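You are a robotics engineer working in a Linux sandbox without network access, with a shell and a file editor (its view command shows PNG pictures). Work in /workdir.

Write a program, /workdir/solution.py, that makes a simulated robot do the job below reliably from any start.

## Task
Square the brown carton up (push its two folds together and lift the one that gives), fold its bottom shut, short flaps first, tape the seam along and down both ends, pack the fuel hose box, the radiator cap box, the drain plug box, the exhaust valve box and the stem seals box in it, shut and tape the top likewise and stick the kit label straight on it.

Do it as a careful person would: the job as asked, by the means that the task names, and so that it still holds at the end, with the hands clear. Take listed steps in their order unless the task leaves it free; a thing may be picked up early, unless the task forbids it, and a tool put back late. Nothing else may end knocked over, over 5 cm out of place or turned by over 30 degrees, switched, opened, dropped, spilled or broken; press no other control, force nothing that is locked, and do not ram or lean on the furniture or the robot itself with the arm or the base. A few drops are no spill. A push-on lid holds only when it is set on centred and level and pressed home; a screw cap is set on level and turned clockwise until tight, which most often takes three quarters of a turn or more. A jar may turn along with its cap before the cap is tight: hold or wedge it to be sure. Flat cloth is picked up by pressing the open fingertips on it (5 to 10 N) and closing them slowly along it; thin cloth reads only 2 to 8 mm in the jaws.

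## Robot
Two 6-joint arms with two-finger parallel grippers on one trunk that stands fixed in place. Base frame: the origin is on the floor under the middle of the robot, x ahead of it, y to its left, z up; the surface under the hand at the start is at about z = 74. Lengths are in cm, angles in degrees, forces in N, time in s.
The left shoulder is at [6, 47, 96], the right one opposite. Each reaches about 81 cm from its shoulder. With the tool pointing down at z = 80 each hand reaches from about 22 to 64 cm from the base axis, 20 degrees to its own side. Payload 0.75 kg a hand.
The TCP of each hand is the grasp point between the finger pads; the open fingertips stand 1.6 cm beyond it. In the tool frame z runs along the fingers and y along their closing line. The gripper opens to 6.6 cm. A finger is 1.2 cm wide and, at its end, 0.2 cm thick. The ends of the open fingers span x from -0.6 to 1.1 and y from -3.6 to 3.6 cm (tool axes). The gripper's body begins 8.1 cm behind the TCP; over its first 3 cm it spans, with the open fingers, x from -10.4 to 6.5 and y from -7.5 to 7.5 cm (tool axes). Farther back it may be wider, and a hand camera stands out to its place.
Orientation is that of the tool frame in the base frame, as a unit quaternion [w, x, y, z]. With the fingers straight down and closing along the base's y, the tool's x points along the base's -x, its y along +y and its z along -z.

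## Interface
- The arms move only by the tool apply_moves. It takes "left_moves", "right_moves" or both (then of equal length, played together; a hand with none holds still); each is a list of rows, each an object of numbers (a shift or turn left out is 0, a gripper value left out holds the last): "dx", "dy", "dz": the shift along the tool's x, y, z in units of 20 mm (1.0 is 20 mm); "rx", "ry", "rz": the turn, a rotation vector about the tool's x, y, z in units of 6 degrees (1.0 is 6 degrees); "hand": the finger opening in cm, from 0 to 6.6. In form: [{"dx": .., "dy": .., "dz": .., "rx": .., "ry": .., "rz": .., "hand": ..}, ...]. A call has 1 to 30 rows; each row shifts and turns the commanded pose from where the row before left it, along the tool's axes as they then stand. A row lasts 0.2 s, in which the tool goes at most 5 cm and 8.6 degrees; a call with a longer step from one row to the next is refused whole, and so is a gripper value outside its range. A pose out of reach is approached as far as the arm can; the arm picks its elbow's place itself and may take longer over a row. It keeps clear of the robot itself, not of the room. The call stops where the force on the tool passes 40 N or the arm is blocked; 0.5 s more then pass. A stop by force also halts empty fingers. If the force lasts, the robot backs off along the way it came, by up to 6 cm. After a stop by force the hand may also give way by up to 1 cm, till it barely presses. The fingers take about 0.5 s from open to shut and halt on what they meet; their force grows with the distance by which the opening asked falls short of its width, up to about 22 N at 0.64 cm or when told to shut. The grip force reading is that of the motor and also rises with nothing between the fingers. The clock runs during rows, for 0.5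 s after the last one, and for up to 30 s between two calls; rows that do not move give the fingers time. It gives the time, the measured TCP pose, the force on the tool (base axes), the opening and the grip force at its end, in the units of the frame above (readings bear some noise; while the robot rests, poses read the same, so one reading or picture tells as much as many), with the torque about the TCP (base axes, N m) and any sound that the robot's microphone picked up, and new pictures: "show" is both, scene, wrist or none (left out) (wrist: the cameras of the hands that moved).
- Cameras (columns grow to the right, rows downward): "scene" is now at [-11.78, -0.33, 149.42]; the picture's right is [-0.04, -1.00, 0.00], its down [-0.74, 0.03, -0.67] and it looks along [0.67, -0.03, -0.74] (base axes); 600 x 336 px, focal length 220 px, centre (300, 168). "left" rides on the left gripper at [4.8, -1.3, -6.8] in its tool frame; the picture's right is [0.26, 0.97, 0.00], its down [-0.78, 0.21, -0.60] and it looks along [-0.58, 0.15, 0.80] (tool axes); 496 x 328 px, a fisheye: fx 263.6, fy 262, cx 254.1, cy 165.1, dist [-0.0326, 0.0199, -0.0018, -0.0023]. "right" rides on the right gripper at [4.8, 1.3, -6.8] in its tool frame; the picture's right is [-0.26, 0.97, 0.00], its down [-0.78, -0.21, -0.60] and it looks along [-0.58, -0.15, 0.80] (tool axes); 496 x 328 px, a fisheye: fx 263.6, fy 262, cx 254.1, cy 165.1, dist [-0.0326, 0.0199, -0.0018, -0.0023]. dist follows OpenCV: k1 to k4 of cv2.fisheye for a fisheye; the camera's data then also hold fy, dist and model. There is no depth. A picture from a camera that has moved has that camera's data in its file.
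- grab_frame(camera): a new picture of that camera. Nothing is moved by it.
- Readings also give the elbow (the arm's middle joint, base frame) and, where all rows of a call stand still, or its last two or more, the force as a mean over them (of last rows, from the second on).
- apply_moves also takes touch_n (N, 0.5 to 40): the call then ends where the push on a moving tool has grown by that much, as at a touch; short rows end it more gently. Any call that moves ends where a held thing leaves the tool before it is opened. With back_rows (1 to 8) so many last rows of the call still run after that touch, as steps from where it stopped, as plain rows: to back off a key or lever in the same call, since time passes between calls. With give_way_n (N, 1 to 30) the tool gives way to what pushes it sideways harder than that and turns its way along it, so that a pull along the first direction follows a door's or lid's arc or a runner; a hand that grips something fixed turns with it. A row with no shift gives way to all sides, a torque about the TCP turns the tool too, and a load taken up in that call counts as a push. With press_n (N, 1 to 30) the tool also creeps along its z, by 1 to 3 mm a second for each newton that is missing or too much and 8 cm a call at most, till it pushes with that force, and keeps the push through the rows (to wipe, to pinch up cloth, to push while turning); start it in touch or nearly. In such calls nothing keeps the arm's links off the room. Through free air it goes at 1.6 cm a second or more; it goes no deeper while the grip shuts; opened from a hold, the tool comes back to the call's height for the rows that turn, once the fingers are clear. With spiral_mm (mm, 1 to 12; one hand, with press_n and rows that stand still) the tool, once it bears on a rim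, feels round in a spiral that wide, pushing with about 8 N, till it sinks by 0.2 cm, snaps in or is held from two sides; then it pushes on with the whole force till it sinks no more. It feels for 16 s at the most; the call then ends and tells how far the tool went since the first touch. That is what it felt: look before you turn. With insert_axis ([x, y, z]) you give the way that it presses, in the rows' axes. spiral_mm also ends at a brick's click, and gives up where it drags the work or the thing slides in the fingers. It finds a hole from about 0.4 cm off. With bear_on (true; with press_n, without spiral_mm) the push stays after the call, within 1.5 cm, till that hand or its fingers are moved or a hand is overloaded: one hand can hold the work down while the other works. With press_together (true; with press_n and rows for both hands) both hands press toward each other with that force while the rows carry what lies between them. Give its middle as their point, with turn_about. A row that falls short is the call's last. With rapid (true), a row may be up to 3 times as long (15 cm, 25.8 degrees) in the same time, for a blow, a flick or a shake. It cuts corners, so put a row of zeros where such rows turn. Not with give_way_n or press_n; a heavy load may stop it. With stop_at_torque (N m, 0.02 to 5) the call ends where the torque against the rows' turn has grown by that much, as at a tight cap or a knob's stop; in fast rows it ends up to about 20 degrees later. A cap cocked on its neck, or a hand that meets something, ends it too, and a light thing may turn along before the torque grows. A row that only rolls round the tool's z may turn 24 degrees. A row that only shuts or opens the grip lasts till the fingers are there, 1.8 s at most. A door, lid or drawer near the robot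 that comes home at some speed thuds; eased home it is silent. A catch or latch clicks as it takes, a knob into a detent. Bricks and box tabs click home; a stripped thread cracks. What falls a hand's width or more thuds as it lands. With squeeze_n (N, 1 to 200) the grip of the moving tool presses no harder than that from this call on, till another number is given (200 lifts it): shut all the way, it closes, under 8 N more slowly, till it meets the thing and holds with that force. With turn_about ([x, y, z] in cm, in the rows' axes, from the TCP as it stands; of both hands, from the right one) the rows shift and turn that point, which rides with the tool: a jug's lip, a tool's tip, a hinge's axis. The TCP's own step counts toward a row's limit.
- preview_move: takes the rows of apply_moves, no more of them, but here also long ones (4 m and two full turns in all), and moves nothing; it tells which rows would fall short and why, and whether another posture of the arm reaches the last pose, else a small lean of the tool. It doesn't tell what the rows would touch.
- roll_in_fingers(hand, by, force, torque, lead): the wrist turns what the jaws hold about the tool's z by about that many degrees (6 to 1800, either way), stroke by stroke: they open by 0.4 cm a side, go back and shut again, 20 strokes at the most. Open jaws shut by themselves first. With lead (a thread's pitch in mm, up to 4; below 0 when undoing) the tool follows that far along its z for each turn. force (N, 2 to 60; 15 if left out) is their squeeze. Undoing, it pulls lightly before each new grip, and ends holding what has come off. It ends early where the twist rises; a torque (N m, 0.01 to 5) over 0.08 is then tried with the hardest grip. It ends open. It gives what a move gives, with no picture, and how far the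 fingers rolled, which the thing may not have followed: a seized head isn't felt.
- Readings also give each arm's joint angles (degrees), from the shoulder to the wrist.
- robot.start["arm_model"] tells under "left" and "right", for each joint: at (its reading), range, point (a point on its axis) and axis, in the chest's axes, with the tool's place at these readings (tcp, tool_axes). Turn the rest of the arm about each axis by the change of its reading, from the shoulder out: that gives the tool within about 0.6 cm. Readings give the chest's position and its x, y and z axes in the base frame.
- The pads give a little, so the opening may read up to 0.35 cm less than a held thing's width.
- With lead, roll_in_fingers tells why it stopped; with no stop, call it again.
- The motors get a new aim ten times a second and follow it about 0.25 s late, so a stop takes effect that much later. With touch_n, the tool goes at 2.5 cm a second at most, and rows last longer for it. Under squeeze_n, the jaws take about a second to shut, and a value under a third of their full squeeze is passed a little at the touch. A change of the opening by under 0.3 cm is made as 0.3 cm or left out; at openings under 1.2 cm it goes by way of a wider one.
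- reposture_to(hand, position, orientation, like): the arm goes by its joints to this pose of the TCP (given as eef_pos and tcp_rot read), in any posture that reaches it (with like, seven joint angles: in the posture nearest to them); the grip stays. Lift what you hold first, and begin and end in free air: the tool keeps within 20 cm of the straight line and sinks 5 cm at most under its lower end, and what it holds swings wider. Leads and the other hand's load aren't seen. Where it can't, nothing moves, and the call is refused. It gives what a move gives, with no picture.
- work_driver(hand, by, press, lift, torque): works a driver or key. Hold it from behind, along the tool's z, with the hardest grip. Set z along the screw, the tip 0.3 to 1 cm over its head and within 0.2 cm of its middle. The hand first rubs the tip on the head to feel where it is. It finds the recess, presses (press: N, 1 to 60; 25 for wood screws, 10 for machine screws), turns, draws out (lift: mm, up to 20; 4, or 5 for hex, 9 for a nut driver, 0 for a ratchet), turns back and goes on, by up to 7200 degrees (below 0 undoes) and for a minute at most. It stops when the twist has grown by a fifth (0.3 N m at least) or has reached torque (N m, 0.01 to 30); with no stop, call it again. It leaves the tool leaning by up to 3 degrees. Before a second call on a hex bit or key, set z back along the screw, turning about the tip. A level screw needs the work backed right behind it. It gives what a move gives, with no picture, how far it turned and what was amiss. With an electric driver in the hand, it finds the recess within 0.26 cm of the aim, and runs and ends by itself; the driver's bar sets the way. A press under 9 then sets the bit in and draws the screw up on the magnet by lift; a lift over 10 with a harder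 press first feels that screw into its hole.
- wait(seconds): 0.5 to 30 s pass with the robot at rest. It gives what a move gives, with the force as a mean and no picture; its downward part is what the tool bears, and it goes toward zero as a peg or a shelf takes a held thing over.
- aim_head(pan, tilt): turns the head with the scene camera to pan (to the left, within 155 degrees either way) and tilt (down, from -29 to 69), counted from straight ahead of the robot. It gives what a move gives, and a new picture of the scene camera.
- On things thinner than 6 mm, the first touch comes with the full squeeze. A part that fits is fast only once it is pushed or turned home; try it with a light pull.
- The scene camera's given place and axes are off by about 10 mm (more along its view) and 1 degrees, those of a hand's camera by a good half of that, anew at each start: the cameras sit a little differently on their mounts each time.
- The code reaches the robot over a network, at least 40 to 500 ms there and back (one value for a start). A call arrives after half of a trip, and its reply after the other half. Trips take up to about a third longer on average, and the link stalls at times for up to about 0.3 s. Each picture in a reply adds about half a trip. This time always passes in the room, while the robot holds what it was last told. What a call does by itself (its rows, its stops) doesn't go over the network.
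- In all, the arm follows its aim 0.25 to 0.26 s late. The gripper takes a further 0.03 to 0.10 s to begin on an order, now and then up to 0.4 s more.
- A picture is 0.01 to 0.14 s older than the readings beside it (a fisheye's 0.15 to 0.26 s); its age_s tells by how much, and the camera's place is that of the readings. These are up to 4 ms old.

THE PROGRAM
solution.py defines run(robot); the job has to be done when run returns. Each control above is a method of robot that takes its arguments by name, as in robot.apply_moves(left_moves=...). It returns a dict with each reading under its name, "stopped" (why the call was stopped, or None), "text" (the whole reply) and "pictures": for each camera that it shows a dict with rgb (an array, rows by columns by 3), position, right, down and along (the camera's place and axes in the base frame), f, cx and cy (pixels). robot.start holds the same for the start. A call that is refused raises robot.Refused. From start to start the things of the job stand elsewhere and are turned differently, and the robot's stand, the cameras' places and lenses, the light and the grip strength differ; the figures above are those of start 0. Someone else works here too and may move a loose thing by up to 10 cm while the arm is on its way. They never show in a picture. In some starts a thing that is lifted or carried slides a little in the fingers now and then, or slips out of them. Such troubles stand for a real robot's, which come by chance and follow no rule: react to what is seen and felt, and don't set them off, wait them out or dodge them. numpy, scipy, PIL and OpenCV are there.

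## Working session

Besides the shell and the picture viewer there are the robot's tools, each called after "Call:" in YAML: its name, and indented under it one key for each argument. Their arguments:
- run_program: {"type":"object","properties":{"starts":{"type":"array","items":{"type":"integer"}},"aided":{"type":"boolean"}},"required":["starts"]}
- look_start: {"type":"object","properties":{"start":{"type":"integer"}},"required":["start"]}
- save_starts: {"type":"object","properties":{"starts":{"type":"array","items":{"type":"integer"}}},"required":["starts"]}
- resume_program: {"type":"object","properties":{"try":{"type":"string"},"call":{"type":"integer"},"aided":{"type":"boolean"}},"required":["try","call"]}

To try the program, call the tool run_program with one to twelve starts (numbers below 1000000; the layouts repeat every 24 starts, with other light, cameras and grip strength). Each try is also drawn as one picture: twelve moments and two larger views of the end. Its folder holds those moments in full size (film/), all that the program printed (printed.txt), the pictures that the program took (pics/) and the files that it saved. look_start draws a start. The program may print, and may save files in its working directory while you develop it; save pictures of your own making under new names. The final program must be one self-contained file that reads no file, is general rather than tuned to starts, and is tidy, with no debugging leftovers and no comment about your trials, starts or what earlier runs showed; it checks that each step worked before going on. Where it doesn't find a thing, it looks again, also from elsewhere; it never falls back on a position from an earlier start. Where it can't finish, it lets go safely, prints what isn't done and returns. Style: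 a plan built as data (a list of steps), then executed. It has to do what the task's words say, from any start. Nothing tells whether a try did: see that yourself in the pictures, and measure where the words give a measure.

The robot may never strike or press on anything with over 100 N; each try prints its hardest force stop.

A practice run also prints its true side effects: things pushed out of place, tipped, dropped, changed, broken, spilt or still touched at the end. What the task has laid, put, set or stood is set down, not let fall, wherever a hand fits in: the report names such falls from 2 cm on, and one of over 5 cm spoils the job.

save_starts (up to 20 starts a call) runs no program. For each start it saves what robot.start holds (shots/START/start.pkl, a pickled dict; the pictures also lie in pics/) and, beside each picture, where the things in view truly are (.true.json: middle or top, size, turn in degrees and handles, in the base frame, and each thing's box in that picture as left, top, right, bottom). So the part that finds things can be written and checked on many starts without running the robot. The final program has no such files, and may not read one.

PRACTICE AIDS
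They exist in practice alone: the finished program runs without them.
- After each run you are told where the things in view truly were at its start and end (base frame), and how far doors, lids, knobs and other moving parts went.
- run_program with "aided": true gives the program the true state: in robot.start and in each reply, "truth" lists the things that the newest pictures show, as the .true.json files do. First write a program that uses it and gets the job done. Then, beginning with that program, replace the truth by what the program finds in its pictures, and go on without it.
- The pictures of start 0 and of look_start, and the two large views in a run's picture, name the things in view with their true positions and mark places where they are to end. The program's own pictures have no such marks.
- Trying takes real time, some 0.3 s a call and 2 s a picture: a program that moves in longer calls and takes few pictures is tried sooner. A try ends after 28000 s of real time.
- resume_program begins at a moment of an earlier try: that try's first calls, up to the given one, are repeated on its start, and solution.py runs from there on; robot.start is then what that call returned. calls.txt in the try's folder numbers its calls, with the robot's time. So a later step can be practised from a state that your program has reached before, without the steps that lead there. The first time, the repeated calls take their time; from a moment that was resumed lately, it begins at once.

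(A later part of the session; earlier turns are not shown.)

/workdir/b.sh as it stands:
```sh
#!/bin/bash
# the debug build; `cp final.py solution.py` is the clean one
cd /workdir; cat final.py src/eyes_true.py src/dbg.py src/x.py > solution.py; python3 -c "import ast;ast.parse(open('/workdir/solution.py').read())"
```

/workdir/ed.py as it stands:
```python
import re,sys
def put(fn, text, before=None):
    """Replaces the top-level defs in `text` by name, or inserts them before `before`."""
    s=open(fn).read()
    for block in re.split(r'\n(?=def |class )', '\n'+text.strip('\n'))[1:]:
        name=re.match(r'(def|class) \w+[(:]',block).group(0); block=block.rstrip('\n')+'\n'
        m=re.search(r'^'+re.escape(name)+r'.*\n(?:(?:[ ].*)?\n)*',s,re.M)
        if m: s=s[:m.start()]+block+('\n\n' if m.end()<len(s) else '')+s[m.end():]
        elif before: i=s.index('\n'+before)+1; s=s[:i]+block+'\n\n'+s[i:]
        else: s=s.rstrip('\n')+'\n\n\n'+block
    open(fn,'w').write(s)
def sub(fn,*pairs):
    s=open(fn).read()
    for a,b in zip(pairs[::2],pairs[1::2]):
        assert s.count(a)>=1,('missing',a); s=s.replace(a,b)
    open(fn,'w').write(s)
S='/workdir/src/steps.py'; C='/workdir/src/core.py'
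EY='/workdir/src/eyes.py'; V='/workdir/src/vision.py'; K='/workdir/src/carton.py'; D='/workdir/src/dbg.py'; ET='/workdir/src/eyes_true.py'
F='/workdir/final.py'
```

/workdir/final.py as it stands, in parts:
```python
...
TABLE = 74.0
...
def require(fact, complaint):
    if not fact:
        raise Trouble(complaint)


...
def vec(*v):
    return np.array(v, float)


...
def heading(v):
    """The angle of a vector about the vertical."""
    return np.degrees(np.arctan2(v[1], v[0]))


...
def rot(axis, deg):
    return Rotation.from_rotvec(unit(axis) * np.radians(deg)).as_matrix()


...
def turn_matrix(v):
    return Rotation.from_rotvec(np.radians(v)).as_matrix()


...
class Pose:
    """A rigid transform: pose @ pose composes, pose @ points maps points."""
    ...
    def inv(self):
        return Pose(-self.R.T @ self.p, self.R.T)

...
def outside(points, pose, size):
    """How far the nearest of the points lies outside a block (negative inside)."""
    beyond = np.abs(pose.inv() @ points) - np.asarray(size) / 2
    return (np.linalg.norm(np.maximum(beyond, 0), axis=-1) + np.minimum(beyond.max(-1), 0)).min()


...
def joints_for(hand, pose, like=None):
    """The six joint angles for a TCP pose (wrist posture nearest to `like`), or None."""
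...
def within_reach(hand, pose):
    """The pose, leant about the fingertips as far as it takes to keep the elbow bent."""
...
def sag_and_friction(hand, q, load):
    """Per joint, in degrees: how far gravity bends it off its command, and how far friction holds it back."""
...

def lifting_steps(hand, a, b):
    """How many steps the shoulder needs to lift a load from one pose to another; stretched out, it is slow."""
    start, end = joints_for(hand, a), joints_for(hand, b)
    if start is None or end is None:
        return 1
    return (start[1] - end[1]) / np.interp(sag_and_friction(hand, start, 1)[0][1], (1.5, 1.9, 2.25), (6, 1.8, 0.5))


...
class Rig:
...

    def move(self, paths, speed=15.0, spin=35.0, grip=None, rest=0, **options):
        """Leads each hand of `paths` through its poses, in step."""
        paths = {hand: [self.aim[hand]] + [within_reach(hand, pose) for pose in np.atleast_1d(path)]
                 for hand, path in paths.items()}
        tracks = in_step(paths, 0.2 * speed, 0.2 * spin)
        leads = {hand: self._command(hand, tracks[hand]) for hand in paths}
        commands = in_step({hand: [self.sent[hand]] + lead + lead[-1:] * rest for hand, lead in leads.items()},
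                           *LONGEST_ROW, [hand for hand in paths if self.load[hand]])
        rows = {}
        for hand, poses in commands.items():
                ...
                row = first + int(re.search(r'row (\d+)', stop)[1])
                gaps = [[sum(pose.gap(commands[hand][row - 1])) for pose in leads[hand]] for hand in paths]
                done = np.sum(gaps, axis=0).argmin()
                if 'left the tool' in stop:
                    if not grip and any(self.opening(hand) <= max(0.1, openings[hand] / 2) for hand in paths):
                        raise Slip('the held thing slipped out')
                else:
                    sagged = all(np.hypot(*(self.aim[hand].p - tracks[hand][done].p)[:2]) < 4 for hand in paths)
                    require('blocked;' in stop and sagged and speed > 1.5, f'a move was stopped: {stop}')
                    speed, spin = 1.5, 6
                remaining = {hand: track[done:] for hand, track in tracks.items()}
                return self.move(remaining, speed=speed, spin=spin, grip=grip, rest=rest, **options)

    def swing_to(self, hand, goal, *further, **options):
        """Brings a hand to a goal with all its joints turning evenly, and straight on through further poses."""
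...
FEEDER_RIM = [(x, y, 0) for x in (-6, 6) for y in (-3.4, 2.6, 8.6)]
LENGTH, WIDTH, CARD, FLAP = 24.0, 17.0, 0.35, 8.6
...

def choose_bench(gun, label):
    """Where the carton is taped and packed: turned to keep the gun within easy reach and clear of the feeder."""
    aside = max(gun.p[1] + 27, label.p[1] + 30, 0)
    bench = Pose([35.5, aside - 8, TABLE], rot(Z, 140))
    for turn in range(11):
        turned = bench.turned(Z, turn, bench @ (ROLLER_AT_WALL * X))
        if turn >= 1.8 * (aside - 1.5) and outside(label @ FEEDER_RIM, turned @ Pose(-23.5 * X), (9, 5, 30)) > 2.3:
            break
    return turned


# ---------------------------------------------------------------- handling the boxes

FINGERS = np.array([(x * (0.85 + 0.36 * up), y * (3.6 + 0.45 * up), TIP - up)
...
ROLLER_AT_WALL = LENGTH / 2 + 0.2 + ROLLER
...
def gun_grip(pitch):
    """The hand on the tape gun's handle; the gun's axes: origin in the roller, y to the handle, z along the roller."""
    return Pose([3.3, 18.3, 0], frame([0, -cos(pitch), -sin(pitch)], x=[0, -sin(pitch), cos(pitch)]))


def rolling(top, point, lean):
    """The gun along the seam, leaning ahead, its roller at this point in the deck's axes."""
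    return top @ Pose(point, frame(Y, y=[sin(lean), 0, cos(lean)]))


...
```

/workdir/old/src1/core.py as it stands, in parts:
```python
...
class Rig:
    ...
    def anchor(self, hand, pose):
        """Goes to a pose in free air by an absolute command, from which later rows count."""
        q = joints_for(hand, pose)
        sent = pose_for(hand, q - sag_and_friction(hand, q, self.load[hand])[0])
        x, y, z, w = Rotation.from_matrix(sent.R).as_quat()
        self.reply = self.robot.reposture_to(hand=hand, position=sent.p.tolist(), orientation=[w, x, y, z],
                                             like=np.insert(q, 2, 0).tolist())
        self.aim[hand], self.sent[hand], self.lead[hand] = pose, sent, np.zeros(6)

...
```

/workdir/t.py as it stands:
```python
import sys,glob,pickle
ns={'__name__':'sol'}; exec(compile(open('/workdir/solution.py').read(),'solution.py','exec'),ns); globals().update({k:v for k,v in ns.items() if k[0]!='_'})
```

```bash
cd /workdir && cat > src/x.py <<'E'
UNTIL = '3 tape_along'
TRIES = 1
def prepare(job):
    g = job.rig; R = g.robot._r; orig = R.apply_moves
    def apply_moves(**kw):
        if 'right_moves' not in kw or 'left_moves' in kw: return orig(**kw)
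        rows = kw.pop('right_moves'); P = g.sent['right']; L = [P]
        for w in rows[::-1]: P = P @ Pose(2 * vec(w['dx'], w['dy'], w['dz']), turn_matrix(6 * vec(w['rx'], w['ry'], w['rz']))).inv(); L.insert(0, P)
        print('call', [f'{l.name}:{l.lineno}' for l in traceback.extract_stack() if l.name in ('stroke', 'carry_gun', 'escape')], len(rows)); text = ''
        for i in range(0, len(rows), 5):
            r = orig(right_moves=rows[i:i + 5], **kw); S = L[min(i + 5, len(rows))]
            q = np.delete(r['right_joint angles'], 2); text += r['text'] + '\n'
            print('   is', np.array(r['right_eef_pos']), 'lead', S.p - r['right_eef_pos'], 'q', q[1:3], 'dq', (joints_for('right', S, q) - q)[:3], np.array(r['right_force']), (r['stopped'] or '')[10:60], [l for l in r['text'].splitlines() if l.startswith('heard')])
            if r['stopped']: raise Exception('stop')
        r['text'] = text
        return r
    class W:
        start, Refused = R.start, R.Refused
        def __getattr__(s, n): return apply_moves if n == 'apply_moves' else getattr(R, n)
    g.robot._r = W()
E
./b.sh
```

```text
(no output)
```

Call:
resume_program:
  try: "139_start5063"
  call: 190
  aided: true

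```text
start 5063: the program ran to its end; ended at 417 s after 15 calls; force stops 0; side effects: kit carton back bottom is still touched; kit carton front bottom is still touched; kit tape gun is still touched; picture: runs/141_start5063/film.png
truly, at the start (base frame, cm): brown carton middle [31.6, 13.2, 74.2], turned -80.0 degrees; fuel hose box middle [39.7, 31.8, 76.0], turned -177.0 degrees; brown carton inside top [27.2, 12.4, 82.8], turned -80.0 degrees; radiator cap box middle [43.4, 39.6, 76.0], turned -22.0 degrees; drain plug box middle [30.9, 42.0, 75.3], turned 29.0 degrees; exhaust valve box middle [50.9, 14.6, 75.4], turned -79.0 degrees; stem seals box middle [26.5, 31.2, 75.1], turned -96.0 degrees; kit label middle [43.4, -32.4, 81.5], turned -65.0 degrees; label feeder middle [45.8, -31.3, 77.7], turned -65.0 degrees; red tape gun middle [30.0, -34.7, 76.9], turned 90.0 degrees; brown carton left top flap middle [39.9, 18.1, 74.9], turned to 0.0 degrees (shut 90.0, open 0.0); brown carton left wall middle [31.1, 16.6, 74.9], turned to 2.0 degrees (shut 90.0, open 0.0); brown carton front top flap middle [40.9, 14.7, 74.2], turned to 0.0 degrees (shut 90.0, open 0.0); brown carton left bottom flap middle [22.2, 15.1, 74.9], turned to 0.0 degrees (shut 90.0, open 0.0); brown carton front bottom flap middle [22.4, 11.6, 74.2], turned to 0.0 degrees (shut 90.0, open 0.0)
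truly, at the end (base frame, cm): brown carton middle [33.5, -7.6, 87.6], turned -29.0 degrees; fuel hose box middle [53.9, 60.1, 76.0], turned -179.0 degrees; brown carton inside top [37.6, 0.0, 92.1], turned -29.0 degrees; radiator cap box middle [30.3, 59.8, 76.0], turned -88.0 degrees; drain plug box middle [30.4, 70.1, 75.3], turned 0.0 degrees; exhaust valve box middle [42.1, 68.1, 75.4], turned -90.0 degrees; stem seals box middle [52.2, 70.3, 75.1], turned -90.0 degrees; kit label middle [43.4, -32.4, 81.5], turned -65.0 degrees; brown carton left bottom flap middle [30.9, 3.5, 91.6], turned to 99.3 degrees (shut 90.0, open 0.0); red tape gun middle [60.6, -12.8, 93.0], turned 157.0 degrees; brown carton front bottom flap middle [35.6, -3.8, 92.8], turned to 89.3 degrees (shut 90.0, open 0.0); brown carton left wall middle [27.2, 5.7, 87.6], turned to 87.7 degrees (shut 90.0, open 0.0); brown carton back bottom flap middle [40.3, 3.5, 92.7], turned to 90.4 degrees (shut 90.0, open 0.0); brown carton back wall middle [42.4, 7.3, 87.6], turned to 92.3 degrees (shut 90.0, open 0.0); brown carton right bottom flap middle [44.9, -3.8, 92.0], turned to 94.7 degrees (shut 90.0, open 0.0); brown carton left top flap middle [27.2, 5.7, 78.6], turned to -0.0 degrees (shut 90.0, open 0.0)
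truly, parts that move: brown carton left top flap turns from 90 (shut) to 0 (open) degrees: 0 at the start, 0 to 0 on the way, -0 at the end; brown carton left wall turns from 90 (shut) to 0 (open) degrees: 2 at the start, 2 to 87.7 on the way, 87.7 at the end; brown carton front top flap turns from 90 (shut) to 0 (open) degrees: 0 at the start, 0 to 6 on the way, 5.7 at the end; brown carton left bottom flap turns from 90 (shut) to 0 (open) degrees: 0 at the start, 0 to 99.3 on the way, 99.3 at the end; brown carton front bottom flap turns from 90 (shut) to 0 (open) degrees: 0 at the start, 0 to 89.9 on the way, 89.3 at the end; brown carton back bottom flap turns from 90 (shut) to 0 (open) degrees: 90.4 at the start, 90.4 to 90.4 on the way, 90.4 at the end; brown carton back wall turns from 90 (shut) to 0 (open) degrees: 92.3 at the start, 92.3 to 92.3 on the way, 92.3 at the end; brown carton right wall turns from 90 (shut) to 0 (open) degrees: 87.7 at the start, 87.7 to 87.7 on the way, 87.7 at the end
```

```bash
cd /workdir && cut -c1-170 runs/141_start5063/printed.txt | grep -v "^clock\|^stopped" | head -70
```

```text
resumed 0.05000000000000293 (190, 13) ../139_start5063/state3.pkl
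call ['carry_gun:1600'] 12
   is [ 58.6 -11.5 113. ] lead [-1.  -0.5  4.3] q [35.6 39.4] dq [-0.2 -3.9  0.4] [13.7  6.2  0.1]  []
   is [ 59.8 -12.7 108. ] lead [-0.1  0.   1.3] q [37.9 47.9] dq [-0.1 -0.9  0.1] [ 2.5  0.3 -0.4]  []
   is [ 60.5 -13.1 105.3] lead [-0.1  0.1  1.3] q [40.7 48.8] dq [-0.1 -1.   0.2] [-0.6  0.3 -3. ]  []
call ['stroke:2257', 'stroke:1622'] 4
   is [ 62.  -13.9 102.2] lead [0.1 0.1 1.9] q [47.1 44.7] dq [-0.1 -0.6 -1.4] [-11.5  -4.   -5.2]  []
call ['stroke:2257', 'stroke:1635'] 1
   is [ 62.3 -13.7 102.5] lead [ 0.1 -0.   1.8] q [49.4 39.8] dq [-0.1 -0.6 -1.6] [-12.7  -3.5  -6.8]  []
call ['stroke:2257', 'stroke:1636'] 18
   is [ 62.1 -13.5 102. ] lead [-0.3  0.   3.6] q [49.6 40.3] dq [ 0.1 -3.3  0.6] [10.1  2.5 -3.2]  []
   is [ 61.8 -13.3 100.2] lead [-0.7  0.1  6.5] q [49.7 43. ] dq [ 0.1 -5.8  0.2] [20.7  4.8 -5. ]  []
   is [ 61.6 -13.4  97.7] lead [-1.3  0.7  9. ] q [49.8 47. ] dq [ 0.8 -8.   0.2] [-5.8 -1.8 -4.3]  row 5 (right hand): the arm was blocked; the comm []
  tape 
CRASH .py", line 1636, in stroke
    depth = rig.press(partial(gun, way[0]), 1, 4, strain)
  File "solution.py", line 390, in press
    self.move(here, speed=4)
    ~~~~~~~~~^^^^^^^^^^^^^^^
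  File "solution.py", line 2237, in _traced
    try: return _traced2(s, paths, **k)
                ~~~~~~~~^^^^^^^^^^^^^^^
  File "solution.py", line 2261, in _traced2
    if not who or k.get('rest'): return _move(s, paths, **k)
                                        ~~~~~^^^^^^^^^^^^^^^
  File "solution.py", line 341, in move
    self.reply = self.robot.apply_moves(**moves, **options)
                 ~~~~~~~~~~~~~~~~~~~~~~^^^^^^^^^^^^^^^^^^^^
  File "solution.py", line 2120, in call
    was = s.last; r = f(**kw); s.n += 1
                      ~^^^^^^
  File "solution.py", line 2288, in apply_moves
    if r['stopped']: raise Exception('stop')
                     ^^^^^^^^^^^^^^^^^^^^^^^
Exception: stop

END call 200                                                                                                                                                              
```

```bash
cd /workdir && cat > tq.py <<'E'
import numpy as np
np.set_printoptions(precision=2,suppress=True,linewidth=200)
from final import *
def load(top,x,z,lean):
    P=within_reach('right',rolling(top,(x,0,z),lean)@gun_grip(46)); return sag_and_friction('right',joints_for('right',P),1)[0][1]
def gunpose(x,y,yaw):
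    R=rot(Z,yaw+90); return Pose(vec(x,y,76.9)-R@vec(5,14.1,0),R)
L={14:(gunpose(35,-34.6,90),(58.5,-35.5,-90)),23:(gunpose(30,-34.6,90),(43.4,-32.4,-65)),16:(gunpose(35.1,-36.7,91),(46.5,-22.8,-85)),11:(gunpose(37.6,-42.8,91),(53.4,-29.6,-91)),5:(gunpose(30,-39.6,90),(53.5,-40.5,-90))}
for k,(gun,(x,y,a)) in L.items():
    label=Pose([x,y,81.5],rot(Z,a)); b=choose_bench(gun,label); print(k,gun.p,'now',b.p,heading(b.R[:,0]),(label@FEEDER_RIM)[:,:2].round().tolist())
    if k in(14,23,16,11):
      for yaw in (140,145,150,155):
        for y in (-8,-6,-4,-2,0,2):
            b=Pose([35.5,y,TABLE],rot(Z,yaw)); top=b+10.3*Z
            o=np.array([load(top,-ROLLER_AT_WALL-1.2,-4.9,-33),load(top,ROLLER_AT_WALL+1.5,-4.7,55),outside(label @ FEEDER_RIM, b @ Pose(-23.5 * X), (9, 5, 30)),outside(label @ FEEDER_RIM, b,(24,17,30)),outside([gun.p], b,(24,17,30))])
            if o[2]>0 and o[4]>3 and max(o[:2])<2.42 and (k==16 or max(o[:2])<2.27): print('  ',yaw,y,o)
E
python3 tq.py; sed -n '/^def outside/,/^$/p' final.py; grep -n "job.bench" final.py
```

```text
14 [ 40.  -20.5  76.9] now [36.74  0.24 74.  ] 149.0 [[55.0, -30.0], [61.0, -30.0], [67.0, -30.0], [55.0, -42.0], [61.0, -42.0], [67.0, -42.0]]
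   150 -4 [ 2.22  2.09  9.69 18.12  3.54]
   150 -2 [ 2.26  2.17 11.63 19.52  5.39]
23 [ 35.  -20.5  76.9] now [36.74  0.24 74.  ] 149.0 [[38.0, -28.0], [43.0, -26.0], [49.0, -23.0], [43.0, -39.0], [48.0, -37.0], [54.0, -34.0]]
   145 -6 [2.09 2.11 4.15 6.62 3.66]
   145 -4 [2.12 2.2  5.78 8.48 5.3 ]
   150 -6 [2.19 2.   5.93 6.69 4.31]
   150 -4 [2.22 2.09 7.66 8.65 6.04]
   150 -2 [ 2.26  2.17  9.39 10.62  7.77]
   155 -8 [2.26 1.81 5.86 5.11 3.04]
16 [ 39.85 -22.51  76.9 ] now [36.86  1.14 74.  ] 149.99999999999997 [[43.0, -17.0], [49.0, -17.0], [55.0, -16.0], [44.0, -29.0], [50.0, -29.0], [56.0, -28.0]]
   140 -4 [2.01 2.3  0.49 1.86 4.34]
   145 2 [ 2.23  2.41  1.38  5.69 10.69]
   150 -2 [2.26 2.17 0.17 2.   7.37]
   150 0 [2.29 2.25 1.9  3.88 9.33]
   150 2 [ 2.33  2.34  3.63  5.84 11.3 ]
   155 -4 [2.33 1.97 0.39 0.39 6.44]
   155 -2 [2.36 2.06 2.21 2.35 8.28]
   155 0 [ 2.4   2.14  4.02  4.35 10.17]
11 [ 42.35 -28.61  76.9 ] now [36.74 -5.86 74.  ] 149.0 [[50.0, -24.0], [56.0, -24.0], [62.0, -24.0], [50.0, -36.0], [56.0, -36.0], [62.0, -36.0]]
   145 -6 [ 2.09  2.11  0.14 10.03  8.97]
   145 -4 [ 2.12  2.2   1.78 11.17 10.94]
   150 -8 [2.16 1.92 0.75 8.42 7.29]
   150 -6 [2.19 2.   2.48 9.42 9.28]
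   150 -4 [ 2.22  2.09  4.21 10.48 11.28]
   150 -2 [ 2.26  2.17  5.98 11.77 13.27]
   155 -8 [2.26 1.81 2.82 7.8  7.85]
5 [ 35.  -25.5  76.9] now [35.5 -6.5 74. ] 140.0 [[50.0, -34.0], [56.0, -34.0], [62.0, -34.0], [50.0, -46.0], [56.0, -46.0], [62.0, -46.0]]
def outside(points, pose, size):
    """How far the nearest of the points lies outside a block (negative inside)."""
    beyond = np.abs(pose.inv() @ points) - np.asarray(size) / 2
    return (np.linalg.norm(np.maximum(beyond, 0), axis=-1) + np.minimum(beyond.max(-1), 0)).min()

1051:    job.site, job.bench = choose_site(job.gun, job.label), choose_bench(job.gun, job.label)
1395:    there = job.bench + (deck(job.see_carton()).p[2] - TABLE) * Z
1779:        pose = here.toward(job.bench + 5 * Y, angle / 90) @ Pose(R=rot(X, -angle))
```

```bash
cd /workdir && python3 - <<'E'
from ed import *
import re
F='final.py'
s=open(F).read()
a=s.index('def choose_bench'); b=s.index('# ---------------------------------------------------------------- handling the boxes')
s=s[:a]+'''def choose_bench(gun, label):
    """Where the carton is taped and packed: clear of the gun and the feeder, both its ends within easy reach."""
    def cost(bench):
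        ends = [rolling(bench, (x, 0, 5), lean) @ gun_grip(46) for x, lean in ((-15, -33), (15, 55))]
        strain = max(shoulder_load('right', within_reach('right', pose)) for pose in ends)
        room = min(outside([gun.p], bench, (LENGTH, WIDTH, 30)) - 4.4, bench.p[1] - gun.p[1] - 17.5,
                   outside(label @ FEEDER_RIM, bench @ Pose(-23.5 * X), (9, 5, 30)) - 2.2)
        return max(strain, 2.15) + max(-room, 0) + 0.001 * heading(bench.R[:, 0]) - 0.01 * bench.p[0]
    places = product((35.5, 34.5), np.arange(-8, 12, 0.5), range(140, 151, 2))
    return min((Pose([x, y, TABLE], rot(Z, turn)) for x, y, turn in places), key=cost)


'''+s[b:]
open(F,'w').write(s)
sub(F,'''def lifting_steps(hand, a, b):''','''def shoulder_load(hand, pose):
    """How hard the shoulder has to work with a load in the hand; from about 2.3 on it can hardly lift."""
    return sag_and_friction(hand, joints_for(hand, pose), 1)[0][1]


def lifting_steps(hand, a, b):''',
'''np.interp(sag_and_friction(hand, start, 1)[0][1], (1.5''','''np.interp(shoulder_load(hand, a), (1.5''',
'''grip=None, rest=0, **options):
        """Leads''','''grip=None, rest=0, stalls=0, **options):
        """Leads''',
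'''                    require('blocked;' in stop and sagged and speed > 1.5, f'a move was stopped: {stop}')
                    speed, spin = 1.5, 6
''','''                    patience = 5 if any(self.load[hand] for hand in paths) else 1
                    require('blocked;' in stop and sagged and stalls < patience, f'a move was stopped: {stop}')
                    speed, spin, stalls = 1.5, 6, stalls + 1
''',
'''grip=grip, rest=rest, **options)

    def swing_to''','''grip=grip, rest=rest, stalls=stalls, **options)

    def swing_to''')
E
sed -n 1,24p final.py; cat > tq.py <<'E'
import numpy as np, time
np.set_printoptions(precision=2,suppress=True,linewidth=200)
from final import *
import importlib.util as u
sp=u.spec_from_file_location('o','src_131/final_136.py'); o=u.module_from_spec(sp); sp.loader.exec_module(o)
def gunpose(x,y,yaw):
    R=rot(Z,yaw+90); return Pose(vec(x,y,76.9)-R@vec(5,14.1,0),R)
L={0:((28.3,-43.7,98),(43.5,-40.1,-114)),1:((37.1,-47.2,70),(55.9,-44.1,-66)),4:((35.9,-42.2,67),(53.3,-44.9,-81)),12:((43.3,-42.6,89),(56.4,-36.2,-105)),15:((30.5,-51.2,90),(42.2,-41.7,-87)),17:((35,-39.6,90),(58.5,-40.5,-90)),13:((33.7,-53.1,79),(50.9,-39.8,-87)),
14:((35,-34.6,90),(58.5,-35.5,-90)),23:((30,-34.6,90),(43.4,-32.4,-65)),16:((35.1,-36.7,91),(46.5,-22.8,-85)),11:((37.6,-42.8,91),(53.4,-29.6,-91)),5:((30,-39.6,90),(53.5,-40.5,-90))}
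for k,(g,(x,y,a)) in L.items():
    label=Pose([x,y,81.5],rot(Z,a)); t=time.time(); out=[]
    for f in (o.choose_bench,choose_bench):
        b=f(gunpose(*g),label); out+=[b.p[:2],round(heading(b.R[:,0])),np.array([shoulder_load('right',within_reach('right',rolling(b, (x, 0, 5), lean) @ gun_grip(46))) for x, lean in ((-15, -33), (15, 55))])]
    print(k,*out,round(time.time()-t,1))
E
python3 tq.py
```

```text
"""Erects a flat carton, tapes its bottom, packs five boxes in it, tapes its top and labels it.

The things are found by fitting shapes made of blocks to the edges in the pictures. PLAN, at the end of the file,
lists the steps part by part. A step that finds that it did not work raises Trouble; the hands then withdraw and the
part is begun again, leaving out what is seen to be done. Lengths are in cm and angles in degrees.
"""
import re
from collections import namedtuple
from contextlib import suppress
from functools import partial
from itertools import product

import cv2
import numpy as np
from scipy import ndimage
from scipy.spatial import ConvexHull
from scipy.spatial.transform import Rotation

X, Y, Z = np.eye(3)
TABLE = 74.0
HANDS = ('left', 'right')
SIDE = {'left': 1, 'right': -1}
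CAMERAS = ('scene', *HANDS)
Traceback (most recent call last):
  File "/workdir/tq.py", line 13, in <module>
    b=f(gunpose(*g),label); out+=[b.p[:2],round(heading(b.R[:,0])),np.array([shoulder_load('right',within_reach('right',rolling(b, (x, 0, 5), lean) @ gun_grip(46))) for x, lean in ((-15, -33), (15, 55))])]
                                                                                                                        ~~~~~~~^^^^^^^^^^^^^^^^^^^^
  File "/workdir/final.py", line 1551, in rolling
    return top @ Pose(point, frame(Y, y=[sin(lean), 0, cos(lean)]))
           ~~~~^~~~~~~~~~~~~~~~~~~~~~~~~~~~~~~~~~~~~~~~~~~~~~~~~~~~
  File "/workdir/src_131/final_136.py", line 106, in __matmul__
    return np.asarray(other, float) @ self.R.T + self.p
           ~~~~~~~~~~^^^^^^^^^^^^^^
TypeError: float() argument must be a string or a real number, not 'Pose'
```

```bash
cd /workdir && python3 - <<'E'
from ed import *
sub('final.py','''    return sag_and_friction(hand, joints_for(hand, pose), 1)[0][1]
''','''    q = joints_for(hand, pose)
    return 99.0 if q is None else sag_and_friction(hand, q, 1)[0][1]
''')
E
sed -i 's/b=f(gunpose(\*g),label);/b=f(gunpose(*g),label); b=Pose(b.p,b.R);/' tq.py; python3 tq.py
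```

```text
0 [35.5 -8. ] 140 [1.96 2.14] [35.5 -8. ] 140 [1.96 2.14] 0.5
1 [35.5 -8. ] 140 [1.96 2.14] [35.5 -8. ] 140 [1.96 2.14] 0.5
4 [35.5 -8. ] 140 [1.96 2.14] [35.5 -8. ] 140 [1.96 2.14] 0.5
12 [35.65 -7.82] 141 [1.99 2.12] [35.5 -8. ] 142 [2.   2.09] 0.5
15 [35.5 -8. ] 140 [1.96 2.14] [35.5 -8. ] 140 [1.96 2.14] 0.5
17 [35.5 -6.5] 140 [1.98 2.2 ] [35.5 -7. ] 142 [2.02 2.14] 0.5
13 [35.5 -8. ] 140 [1.96 2.14] [35.5 -8. ] 140 [1.96 2.14] 0.5
14 [35.5 -1.5] 140 [2.06 2.38] [34.5 -2.5] 148 [2.17 2.19] 0.5
23 [35.5 -1.5] 140 [2.06 2.38] [34.5 -3. ] 148 [2.16 2.17] 0.5
16 [36.74  0.94] 149 [2.34 2.31] [34.5  1. ] 150 [2.28 2.29] 0.5
11 [36.74 -5.86] 149 [2.23 2.03] [34.5 -4.5] 148 [2.14 2.11] 0.5
5 [35.5 -6.5] 140 [1.98 2.2 ] [35.5 -8. ] 140 [1.96 2.14] 0.5
```

```bash
cd /workdir && : > src/x.py && ./b.sh && ./dry.py 131 2>&1 | tail | cut -c1-200
```

```text
3 true_up 2 left true_up:1389 [71.0, 23.0, 67.0, -8.0, 87.0, 173.0]
dry ok _start2027 1031 39259.465 148
3 true_up 4 left true_up:1389 [71.0, 18.0, 74.0, -8.0, 82.0, 171.0]
dry ok _start2030 1029 37599.402 148
3 true_up 2 left true_up:1389 [70.0, 13.0, 82.0, -11.0, 82.0, 173.0]
dry ok _start2056 1102 40906.697 150
3 true_up 2 left true_up:1389 [70.0, 20.0, 71.0, -7.0, 85.0, 173.0]
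dry ok _start2063 1082 41133.56 148
```

Call:
run_program:
  starts: [5063,5032,5054,5027,5018,5039]
  aided: true

```text
start 5063: the program ran to its end; ended at 1176 s after 607 calls; force stops 0; side effects: none; picture: runs/142_start5063/film.png
truly, at the start (base frame, cm): brown carton middle [31.6, 13.2, 74.2], turned -80.0 degrees; fuel hose box middle [39.7, 31.8, 76.0], turned -177.0 degrees; brown carton inside top [27.2, 12.4, 82.8], turned -80.0 degrees; radiator cap box middle [43.4, 39.6, 76.0], turned -22.0 degrees; drain plug box middle [30.9, 42.0, 75.3], turned 29.0 degrees; exhaust valve box middle [50.9, 14.6, 75.4], turned -79.0 degrees; stem seals box middle [26.5, 31.2, 75.1], turned -96.0 degrees; kit label middle [43.4, -32.4, 81.5], turned -65.0 degrees; label feeder middle [45.8, -31.3, 77.7], turned -65.0 degrees; red tape gun middle [30.0, -34.7, 76.9], turned 90.0 degrees; brown carton left top flap middle [39.9, 18.1, 74.9], turned to 0.0 degrees (shut 90.0, open 0.0); brown carton left wall middle [31.1, 16.6, 74.9], turned to 2.0 degrees (shut 90.0, open 0.0); brown carton front top flap middle [40.9, 14.7, 74.2], turned to 0.0 degrees (shut 90.0, open 0.0); brown carton left bottom flap middle [22.2, 15.1, 74.9], turned to 0.0 degrees (shut 90.0, open 0.0); brown carton front bottom flap middle [22.4, 11.6, 74.2], turned to 0.0 degrees (shut 90.0, open 0.0)
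truly, at the end (base frame, cm): brown carton middle [38.7, 3.1, 79.2], turned -31.0 degrees; fuel hose box middle [33.1, -4.9, 76.5], turned -120.0 degrees; brown carton inside top [34.3, -4.4, 74.8], turned -31.0 degrees; radiator cap box middle [27.8, -1.5, 79.3], turned -120.0 degrees; drain plug box middle [27.9, -1.4, 76.0], turned 58.0 degrees; exhaust valve box middle [36.9, -7.0, 76.0], turned -119.0 degrees; stem seals box middle [33.4, -5.3, 79.6], turned -121.0 degrees; kit label middle [32.3, -8.2, 84.5], turned -120.0 degrees; red tape gun middle [31.1, -35.2, 76.9], turned 91.0 degrees; label feeder middle [45.8, -31.3, 77.7], turned -65.0 degrees; brown carton back top flap middle [32.6, -8.5, 84.3], turned to 90.2 degrees (shut 90.0, open 0.0); brown carton back wall middle [30.5, -12.2, 79.2], turned to 92.2 degrees (shut 90.0, open 0.0); brown carton right top flap middle [41.3, -8.7, 83.5], turned to 95.4 degrees (shut 90.0, open 0.0); brown carton right wall middle [45.1, -10.7, 79.2], turned to 87.8 degrees (shut 90.0, open 0.0); brown carton front top flap middle [36.5, -0.6, 84.3], turned to 90.2 degrees (shut 90.0, open 0.0); brown carton back bottom flap middle [32.6, -8.5, 74.2], turned to 90.0 degrees (shut 90.0, open 0.0)
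truly, parts that move: brown carton left top flap turns from 90 (shut) to 0 (open) degrees: 0 at the start, -66 to 97 on the way, 90 at the end; brown carton left wall turns from 90 (shut) to 0 (open) degrees: 2 at the start, 2 to 113.4 on the way, 87.8 at the end; brown carton front top flap turns from 90 (shut) to 0 (open) degrees: 0 at the start, -58.4 to 90.3 on the way, 90.2 at the end; brown carton left bottom flap turns from 90 (shut) to 0 (open) degrees: 0 at the start, -10.8 to 168.5 on the way, 89.7 at the end; brown carton front bottom flap turns from 90 (shut) to 0 (open) degrees: 0 at the start, -1.5 to 90.5 on the way, 90 at the end; brown carton right wall turns from 90 (shut) to 0 (open) degrees: 2 at the start, 2 to 113.4 on the way, 87.8 at the end; brown carton back wall turns from 90 (shut) to 0 (open) degrees: 178 at the start, 66.6 to 178 on the way, 92.2 at the end; brown carton back top flap turns from 90 (shut) to 0 (open) degrees: 0 at the start, -61.3 to 90.4 on the way, 90.2 at the end

start 5032: the program ran to its end; ended at 1540 s after 727 calls; force stops 0; side effects: none; picture: runs/142_start5032/film.png
truly, at the start (base frame, cm): brown carton middle [46.1, 12.9, 74.2], turned -82.0 degrees; fuel hose box middle [61.7, 32.5, 76.0], turned -132.0 degrees; brown carton inside top [41.7, 12.3, 82.8], turned -82.0 degrees; radiator cap box middle [50.1, 36.3, 76.0], turned 50.0 degrees; drain plug box middle [35.1, 42.2, 75.3], turned 53.0 degrees; exhaust valve box middle [66.1, 18.0, 75.4], turned 93.0 degrees; stem seals box middle [60.7, 49.8, 75.1], turned -5.0 degrees; kit label middle [46.5, -22.8, 81.5], turned -85.0 degrees; brown carton back bottom flap middle [39.1, -5.2, 75.2], turned to 0.0 degrees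 (shut 90.0, open 0.0); brown carton front bottom flap middle [36.8, 11.7, 74.2], turned to 0.0 degrees (shut 90.0, open 0.0); brown carton left bottom flap middle [36.7, 15.2, 74.9], turned to 0.0 degrees (shut 90.0, open 0.0); brown carton back wall middle [48.4, -3.9, 75.2], turned to 178.0 degrees (shut 90.0, open 0.0); brown carton left wall middle [45.6, 16.4, 74.9], turned to 2.0 degrees (shut 90.0, open 0.0); label feeder middle [49.1, -22.6, 77.7], turned -85.0 degrees; brown carton back top flap middle [57.7, -2.6, 75.2], turned to 0.0 degrees (shut 90.0, open 0.0); brown carton left top flap middle [54.5, 17.7, 74.9], turned to 0.0 degrees (shut 90.0, open 0.0)
truly, at the end (base frame, cm): brown carton middle [39.9, 8.3, 79.2], turned -24.0 degrees; fuel hose box middle [34.6, -0.3, 76.5], turned -113.0 degrees; brown carton inside top [36.3, 0.4, 74.8], turned -24.0 degrees; radiator cap box middle [28.8, 2.1, 79.3], turned 64.0 degrees; drain plug box middle [29.1, 2.0, 76.0], turned 64.0 degrees; exhaust valve box middle [38.6, -1.8, 76.0], turned 65.0 degrees; stem seals box middle [35.0, -0.3, 79.6], turned 66.0 degrees; kit label middle [34.2, -4.0, 84.5], turned -115.0 degrees; red tape gun middle [34.9, -36.3, 76.9], turned 93.0 degrees; label feeder middle [49.2, -22.6, 77.7], turned -86.0 degrees; brown carton back wall middle [32.9, -7.6, 79.2], turned to 90.6 degrees (shut 90.0, open 0.0); brown carton back top flap middle [34.6, -3.6, 84.3], turned to 90.1 degrees (shut 90.0, open 0.0); brown carton front top flap middle [38.1, 4.4, 84.3], turned to 90.2 degrees (shut 90.0, open 0.0); brown carton left top flap middle [29.2, 3.6, 83.9], turned to 89.9 degrees (shut 90.0, open 0.0); brown carton left wall middle [25.2, 5.4, 79.2], turned to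 89.4 degrees (shut 90.0, open 0.0); brown carton right top flap middle [43.5, -2.9, 83.9], turned to 89.9 degrees (shut 90.0, open 0.0)
truly, parts that move: brown carton back bottom flap turns from 90 (shut) to 0 (open) degrees: 0 at the start, -4.9 to 90.4 on the way, 90 at the end; brown carton front bottom flap turns from 90 (shut) to 0 (open) degrees: 0 at the start, -1.5 to 90.4 on the way, 90 at the end; brown carton left bottom flap turns from 90 (shut) to 0 (open) degrees: 0 at the start, -10.3 to 163.5 on the way, 89.7 at the end; brown carton back wall turns from 90 (shut) to 0 (open) degrees: 178 at the start, 64.6 to 178 on the way, 90.6 at the end; brown carton left wall turns from 90 (shut) to 0 (open) degrees: 2 at the start, 2 to 115.4 on the way, 89.4 at the end; brown carton back top flap turns from 90 (shut) to 0 (open) degrees: 0 at the start, -62.6 to 90.3 on the way, 90.1 at the end; brown carton left top flap turns from 90 (shut) to 0 (open) degrees: 0 at the start, -67.5 to 97.1 on the way, 89.9 at the end; brown carton front top flap turns from 90 (shut) to 0 (open) degrees: 0 at the start, -61.3 to 90.3 on the way, 90.2 at the end

start 5054: the program ran to its end; ended at 1240 s after 545 calls; force stops 0; side effects: none; picture: runs/142_start5054/film.png
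truly, at the start (base frame, cm): brown carton middle [43.5, 13.5, 74.2], turned -90.0 degrees; fuel hose box middle [38.9, 54.5, 76.0], turned 36.0 degrees; brown carton inside top [39.0, 13.5, 82.8], turned -90.0 degrees; radiator cap box middle [53.1, 38.1, 76.0], turned -91.0 degrees; drain plug box middle [64.7, 33.7, 75.3], turned 153.0 degrees; exhaust valve box middle [33.4, 32.0, 75.4], turned 139.0 degrees; stem seals box middle [28.2, 46.9, 75.1], turned -84.0 degrees; kit label middle [58.5, -35.5, 81.5], turned -90.0 degrees; brown carton back bottom flap middle [34.1, -3.5, 75.2], turned to 0.0 degrees (shut 90.0, open 0.0); brown carton back wall middle [43.5, -3.5, 75.2], turned to 178.0 degrees (shut 90.0, open 0.0); brown carton front bottom flap middle [34.1, 13.5, 74.2], turned to 0.0 degrees (shut 90.0, open 0.0); brown carton left bottom flap middle [34.5, 17.0, 74.9], turned to 0.0 degrees (shut 90.0, open 0.0); brown carton left wall middle [43.5, 17.0, 74.9], turned to 2.0 degrees (shut 90.0, open 0.0); brown carton back top flap middle [52.9, -3.5, 75.2], turned to 0.0 degrees (shut 90.0, open 0.0); brown carton front top flap middle [52.9, 13.5, 74.2], turned to 0.0 degrees (shut 90.0, open 0.0); brown carton left top flap middle [52.5, 17.0, 74.9], turned to 0.0 degrees (shut 90.0, open 0.0)
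truly, at the end (base frame, cm): brown carton middle [40.4, 3.6, 79.2], turned -34.0 degrees; fuel hose box middle [34.3, -3.9, 76.5], turned 57.0 degrees; brown carton inside top [35.6, -3.6, 74.8], turned -34.0 degrees; radiator cap box middle [29.0, -0.6, 79.3], turned 56.0 degrees; drain plug box middle [29.2, -0.6, 76.0], turned -123.0 degrees; exhaust valve box middle [37.9, -6.3, 76.0], turned 56.0 degrees; stem seals box middle [34.5, -4.5, 79.6], turned 56.0 degrees; kit label middle [33.3, -7.4, 84.5], turned -125.0 degrees; red tape gun middle [35.4, -35.2, 76.9], turned 90.0 degrees; brown carton back top flap middle [33.6, -7.5, 84.3], turned to 89.8 degrees (shut 90.0, open 0.0); brown carton back wall middle [31.2, -11.1, 79.2], turned to 91.8 degrees (shut 90.0, open 0.0); brown carton right top flap middle [42.3, -8.2, 83.9], turned to 89.9 degrees (shut 90.0, open 0.0); brown carton right wall middle [45.9, -10.6, 79.2], turned to 88.2 degrees (shut 90.0, open 0.0); brown carton left top flap middle [29.4, 0.7, 83.9], turned to 89.9 degrees (shut 90.0, open 0.0); brown carton front top flap middle [38.0, 0.0, 84.3], turned to 90.2 degrees (shut 90.0, open 0.0); brown carton back bottom flap middle [33.6, -7.5, 74.2], turned to 90.0 degrees (shut 90.0, open 0.0)
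truly, parts that move: brown carton back bottom flap turns from 90 (shut) to 0 (open) degrees: 0 at the start, -5.4 to 90.5 on the way, 90 at the end; brown carton back wall turns from 90 (shut) to 0 (open) degrees: 178 at the start, 65.7 to 178 on the way, 91.8 at the end; brown carton front bottom flap turns from 90 (shut) to 0 (open) degrees: 0 at the start, -2.7 to 90.5 on the way, 90 at the end; brown carton left bottom flap turns from 90 (shut) to 0 (open) degrees: 0 at the start, -11.1 to 164.3 on the way, 89.7 at the end; brown carton left wall turns from 90 (shut) to 0 (open) degrees: 2 at the start, 2 to 114.3 on the way, 88.2 at the end; brown carton back top flap turns from 90 (shut) to 0 (open) degrees: 0 at the start, -60 to 90.3 on the way, 89.8 at the end; brown carton front top flap turns from 90 (shut) to 0 (open) degrees: 0 at the start, -58.6 to 90.3 on the way, 90.2 at the end; brown carton left top flap turns from 90 (shut) to 0 (open) degrees: 0 at the start, -66.9 to 95.3 on the way, 89.9 at the end

start 5027: the program ran to its end; ended at 1337 s after 568 calls; force stops 0; side effects: none; picture: runs/142_start5027/film.png
truly, at the start (base frame, cm): brown carton middle [42.2, 5.7, 74.2], turned -103.0 degrees; fuel hose box middle [52.0, 38.5, 76.0], turned -80.0 degrees; brown carton inside top [37.9, 6.7, 82.8], turned -103.0 degrees; radiator cap box middle [31.4, 49.8, 76.0], turned 28.0 degrees; drain plug box middle [40.8, 37.3, 75.3], turned 167.0 degrees; exhaust valve box middle [64.2, 25.9, 75.4], turned -120.0 degrees; stem seals box middle [60.4, 35.7, 75.1], turned -13.0 degrees; kit label middle [53.4, -29.6, 81.5], turned -91.0 degrees; brown carton back bottom flap middle [29.2, -8.7, 75.2], turned to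 0.0 degrees (shut 90.0, open 0.0); brown carton front bottom flap middle [33.1, 7.8, 74.2], turned to 0.0 degrees (shut 90.0, open 0.0); brown carton left bottom flap middle [34.3, 11.2, 74.9], turned to 0.0 degrees (shut 90.0, open 0.0); brown carton back wall middle [38.4, -10.9, 75.2], turned to 178.0 degrees (shut 90.0, open 0.0); brown carton left wall middle [43.0, 9.1, 74.9], turned to 2.0 degrees (shut 90.0, open 0.0); brown carton back top flap middle [47.5, -13.0, 75.2], turned to 0.0 degrees (shut 90.0, open 0.0); brown carton front top flap middle [51.4, 3.5, 74.2], turned to 0.0 degrees (shut 90.0, open 0.0); brown carton left top flap middle [51.8, 7.0, 74.9], turned to 0.0 degrees (shut 90.0, open 0.0)
truly, at the end (base frame, cm): brown carton middle [38.3, 0.9, 79.2], turned -31.0 degrees; fuel hose box middle [32.3, -7.2, 76.5], turned -120.0 degrees; brown carton inside top [33.8, -6.5, 74.8], turned -31.0 degrees; radiator cap box middle [27.0, -3.9, 79.3], turned 60.0 degrees; drain plug box middle [27.1, -4.0, 76.0], turned -121.0 degrees; exhaust valve box middle [36.1, -9.2, 76.0], turned -119.0 degrees; stem seals box middle [32.8, -7.6, 79.6], turned 59.0 degrees; kit label middle [31.5, -10.6, 84.5], turned -121.0 degrees; red tape gun middle [38.8, -42.2, 76.9], turned 90.0 degrees; brown carton back top flap middle [32.0, -10.6, 84.3], turned to 90.1 degrees (shut 90.0, open 0.0); brown carton back wall middle [29.8, -14.3, 79.2], turned to 91.8 degrees (shut 90.0, open 0.0); brown carton right top flap middle [40.8, -10.8, 83.4], turned to 97.4 degrees (shut 90.0, open 0.0); brown carton right wall middle [44.5, -12.9, 79.2], turned to 88.2 degrees (shut 90.0, open 0.0); brown carton front top flap middle [36.0, -2.8, 84.3], turned to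 90.2 degrees (shut 90.0, open 0.0); label feeder middle [56.0, -29.6, 77.7], turned -91.0 degrees; brown carton left top flap middle [27.3, -2.6, 83.9], turned to 89.9 degrees (shut 90.0, open 0.0)
truly, parts that move: brown carton back bottom flap turns from 90 (shut) to 0 (open) degrees: 0 at the start, -5.7 to 90.4 on the way, 90 at the end; brown carton front bottom flap turns from 90 (shut) to 0 (open) degrees: 0 at the start, -2.2 to 90.5 on the way, 90 at the end; brown carton left bottom flap turns from 90 (shut) to 0 (open) degrees: 0 at the start, -11.1 to 166 on the way, 89.7 at the end; brown carton back wall turns from 90 (shut) to 0 (open) degrees: 178 at the start, 69 to 178 on the way, 91.8 at the end; brown carton left wall turns from 90 (shut) to 0 (open) degrees: 2 at the start, 2 to 111 on the way, 88.2 at the end; brown carton back top flap turns from 90 (shut) to 0 (open) degrees: 0 at the start, -59.6 to 90.5 on the way, 90.1 at the end; brown carton front top flap turns from 90 (shut) to 0 (open) degrees: 0 at the start, -58.2 to 90.3 on the way, 90.2 at the end; brown carton left top flap turns from 90 (shut) to 0 (open) degrees: 0 at the start, -65.1 to 97.2 on the way, 89.9 at the end

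start 5018: the program ran to its end; ended at 1968 s after 936 calls; force stops 0; side effects: none; picture: runs/142_start5018/film.png
truly, at the start (base frame, cm): fuel hose box middle [49.7, 32.6, 76.0], turned -1.0 degrees; brown carton inside top [42.7, 3.8, 82.8], turned -96.0 degrees; radiator cap box middle [42.2, 21.4, 76.0], turned -96.0 degrees; drain plug box middle [32.1, 23.6, 75.3], turned -151.0 degrees; exhaust valve box middle [61.5, 33.3, 75.4], turned -142.0 degrees; stem seals box middle [51.0, 25.0, 75.1], turned 68.0 degrees; kit label middle [58.5, -45.5, 81.5], turned -90.0 degrees; brown carton left bottom flap middle [38.6, 7.7, 74.9], turned to 0.0 degrees (shut 90.0, open 0.0); brown carton front bottom flap middle [37.8, 4.3, 74.2], turned to 0.0 degrees (shut 90.0, open 0.0); brown carton left wall middle [47.5, 6.8, 74.9], turned to 2.0 degrees (shut 90.0, open 0.0); brown carton back bottom flap middle [36.0, -12.6, 75.2], turned to 0.0 degrees (shut 90.0, open 0.0); brown carton back wall middle [45.3, -13.6, 75.2], turned to 178.0 degrees (shut 90.0, open 0.0); brown carton left top flap middle [56.5, 5.8, 74.9], turned to 0.0 degrees (shut 90.0, open 0.0); brown carton front top flap middle [56.5, 2.2, 74.2], turned to 0.0 degrees (shut 90.0, open 0.0); brown carton back top flap middle [54.6, -14.6, 75.2], turned to 0.0 degrees (shut 90.0, open 0.0)
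truly, at the end (base frame, cm): brown carton middle [40.3, 3.8, 79.2], turned -40.0 degrees; fuel hose box middle [61.7, 54.8, 76.2], turned -56.0 degrees; brown carton inside top [34.7, -2.8, 74.8], turned -40.0 degrees; radiator cap box middle [35.4, 52.3, 76.0], turned -90.0 degrees; drain plug box middle [28.8, 0.7, 76.1], turned -129.0 degrees; exhaust valve box middle [37.3, -6.2, 76.2], turned -130.0 degrees; stem seals box middle [45.4, 52.5, 75.1], turned 90.0 degrees; kit label middle [58.5, -45.5, 81.5], turned -90.0 degrees; brown carton back top flap middle [28.1, -11.3, 88.1], turned to -28.4 degrees (shut 90.0, open 0.0); brown carton right top flap middle [46.0, -12.2, 87.6], turned to -31.6 degrees (shut 90.0, open 0.0); red tape gun middle [36.3, -44.7, 76.9], turned 91.0 degrees; brown carton back wall middle [29.5, -9.7, 79.2], turned to 91.7 degrees (shut 90.0, open 0.0); brown carton right wall middle [44.2, -10.8, 79.2], turned to 88.3 degrees (shut 90.0, open 0.0); brown carton right bottom flap middle [40.8, -8.1, 74.6], turned to 90.1 degrees (shut 90.0, open 0.0); brown carton back bottom flap middle [32.3, -6.4, 74.2], turned to 90.3 degrees (shut 90.0, open 0.0); brown carton front top flap middle [41.6, 5.3, 88.2], turned to -26.8 degrees (shut 90.0, open 0.0)
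truly, parts that move: brown carton left bottom flap turns from 90 (shut) to 0 (open) degrees: 0 at the start, -11.2 to 167.4 on the way, 90.6 at the end; brown carton front bottom flap turns from 90 (shut) to 0 (open) degrees: 0 at the start, -1.5 to 90.6 on the way, 90.2 at the end; brown carton left wall turns from 90 (shut) to 0 (open) degrees: 2 at the start, 2 to 110.9 on the way, 88.3 at the end; brown carton back bottom flap turns from 90 (shut) to 0 (open) degrees: 0 at the start, -5.5 to 90.6 on the way, 90.3 at the end; brown carton back wall turns from 90 (shut) to 0 (open) degrees: 178 at the start, 69.1 to 178 on the way, 91.7 at the end; brown carton left top flap turns from 90 (shut) to 0 (open) degrees: 0 at the start, -64.8 to 3.6 on the way, -30.7 at the end; brown carton front top flap turns from 90 (shut) to 0 (open) degrees: 0 at the start, -57 to 7.1 on the way, -26.8 at the end; brown carton back top flap turns from 90 (shut) to 0 (open) degrees: 0 at the start, -60.4 to 38.7 on the way, -28.4 at the end

start 5039: the program ran to its end; ended at 1267 s after 589 calls; force stops 0; side effects: none; picture: runs/142_start5039/film.png
truly, at the start (base frame, cm): brown carton middle [31.6, 13.2, 74.2], turned -80.0 degrees; fuel hose box middle [39.7, 31.8, 76.0], turned -177.0 degrees; brown carton inside top [27.2, 12.4, 82.8], turned -80.0 degrees; radiator cap box middle [43.3, 39.6, 76.0], turned -22.0 degrees; drain plug box middle [30.8, 42.0, 75.3], turned 29.0 degrees; exhaust valve box middle [50.9, 14.6, 75.4], turned -79.0 degrees; stem seals box middle [26.5, 31.2, 75.1], turned -96.0 degrees; kit label middle [43.4, -32.4, 81.5], turned -65.0 degrees; label feeder middle [45.8, -31.3, 77.7], turned -65.0 degrees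; red tape gun middle [30.0, -34.6, 76.9], turned 90.0 degrees; brown carton left top flap middle [39.9, 18.1, 74.9], turned to 0.0 degrees (shut 90.0, open 0.0); brown carton left wall middle [31.1, 16.6, 74.9], turned to 2.0 degrees (shut 90.0, open 0.0); brown carton left bottom flap middle [22.2, 15.2, 74.9], turned to 0.0 degrees (shut 90.0, open 0.0); brown carton front top flap middle [40.9, 14.7, 74.2], turned to 0.0 degrees (shut 90.0, open 0.0); brown carton front bottom flap middle [22.4, 11.6, 74.2], turned to 0.0 degrees (shut 90.0, open 0.0)
truly, at the end (base frame, cm): brown carton middle [38.9, 2.8, 79.2], turned -31.0 degrees; fuel hose box middle [33.1, -5.0, 76.5], turned -121.0 degrees; brown carton inside top [34.5, -4.7, 74.8], turned -31.0 degrees; radiator cap box middle [27.2, -1.9, 79.3], turned 58.0 degrees; drain plug box middle [27.8, -1.6, 76.0], turned 58.0 degrees; exhaust valve box middle [36.8, -7.1, 76.0], turned -120.0 degrees; stem seals box middle [33.3, -5.4, 79.6], turned -121.0 degrees; kit label middle [32.0, -8.4, 84.5], turned -121.0 degrees; red tape gun middle [30.0, -34.9, 76.9], turned 91.0 degrees; label feeder middle [45.8, -31.3, 77.7], turned -65.0 degrees; brown carton back top flap middle [32.6, -8.6, 84.3], turned to 90.2 degrees (shut 90.0, open 0.0); brown carton back wall middle [30.3, -12.3, 79.2], turned to 91.5 degrees (shut 90.0, open 0.0); brown carton right top flap middle [41.3, -8.9, 83.9], turned to 90.0 degrees (shut 90.0, open 0.0); brown carton right wall middle [45.1, -11.1, 79.2], turned to 88.5 degrees (shut 90.0, open 0.0); brown carton front top flap middle [36.7, -0.9, 84.3], turned to 90.2 degrees (shut 90.0, open 0.0); brown carton left top flap middle [27.9, -0.6, 83.9], turned to 89.9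 degrees (shut 90.0, open 0.0)
truly, parts that move: brown carton left top flap turns from 90 (shut) to 0 (open) degrees: 0 at the start, -70.1 to 98 on the way, 89.9 at the end; brown carton left wall turns from 90 (shut) to 0 (open) degrees: 2 at the start, 2 to 114.4 on the way, 88.5 at the end; brown carton left bottom flap turns from 90 (shut) to 0 (open) degrees: 0 at the start, -10.7 to 165.9 on the way, 89.7 at the end; brown carton front top flap turns from 90 (shut) to 0 (open) degrees: 0 at the start, -57.7 to 90.3 on the way, 90.2 at the end; brown carton front bottom flap turns from 90 (shut) to 0 (open) degrees: 0 at the start, -1.5 to 90.5 on the way, 90 at the end; brown carton back bottom flap turns from 90 (shut) to 0 (open) degrees: 0 at the start, -6 to 90.4 on the way, 90 at the end; brown carton back wall turns from 90 (shut) to 0 (open) degrees: 178 at the start, 65.6 to 178 on the way, 91.5 at the end; brown carton back top flap turns from 90 (shut) to 0 (open) degrees: 0 at the start, -61.2 to 90.3 on the way, 90.2 at the end
```

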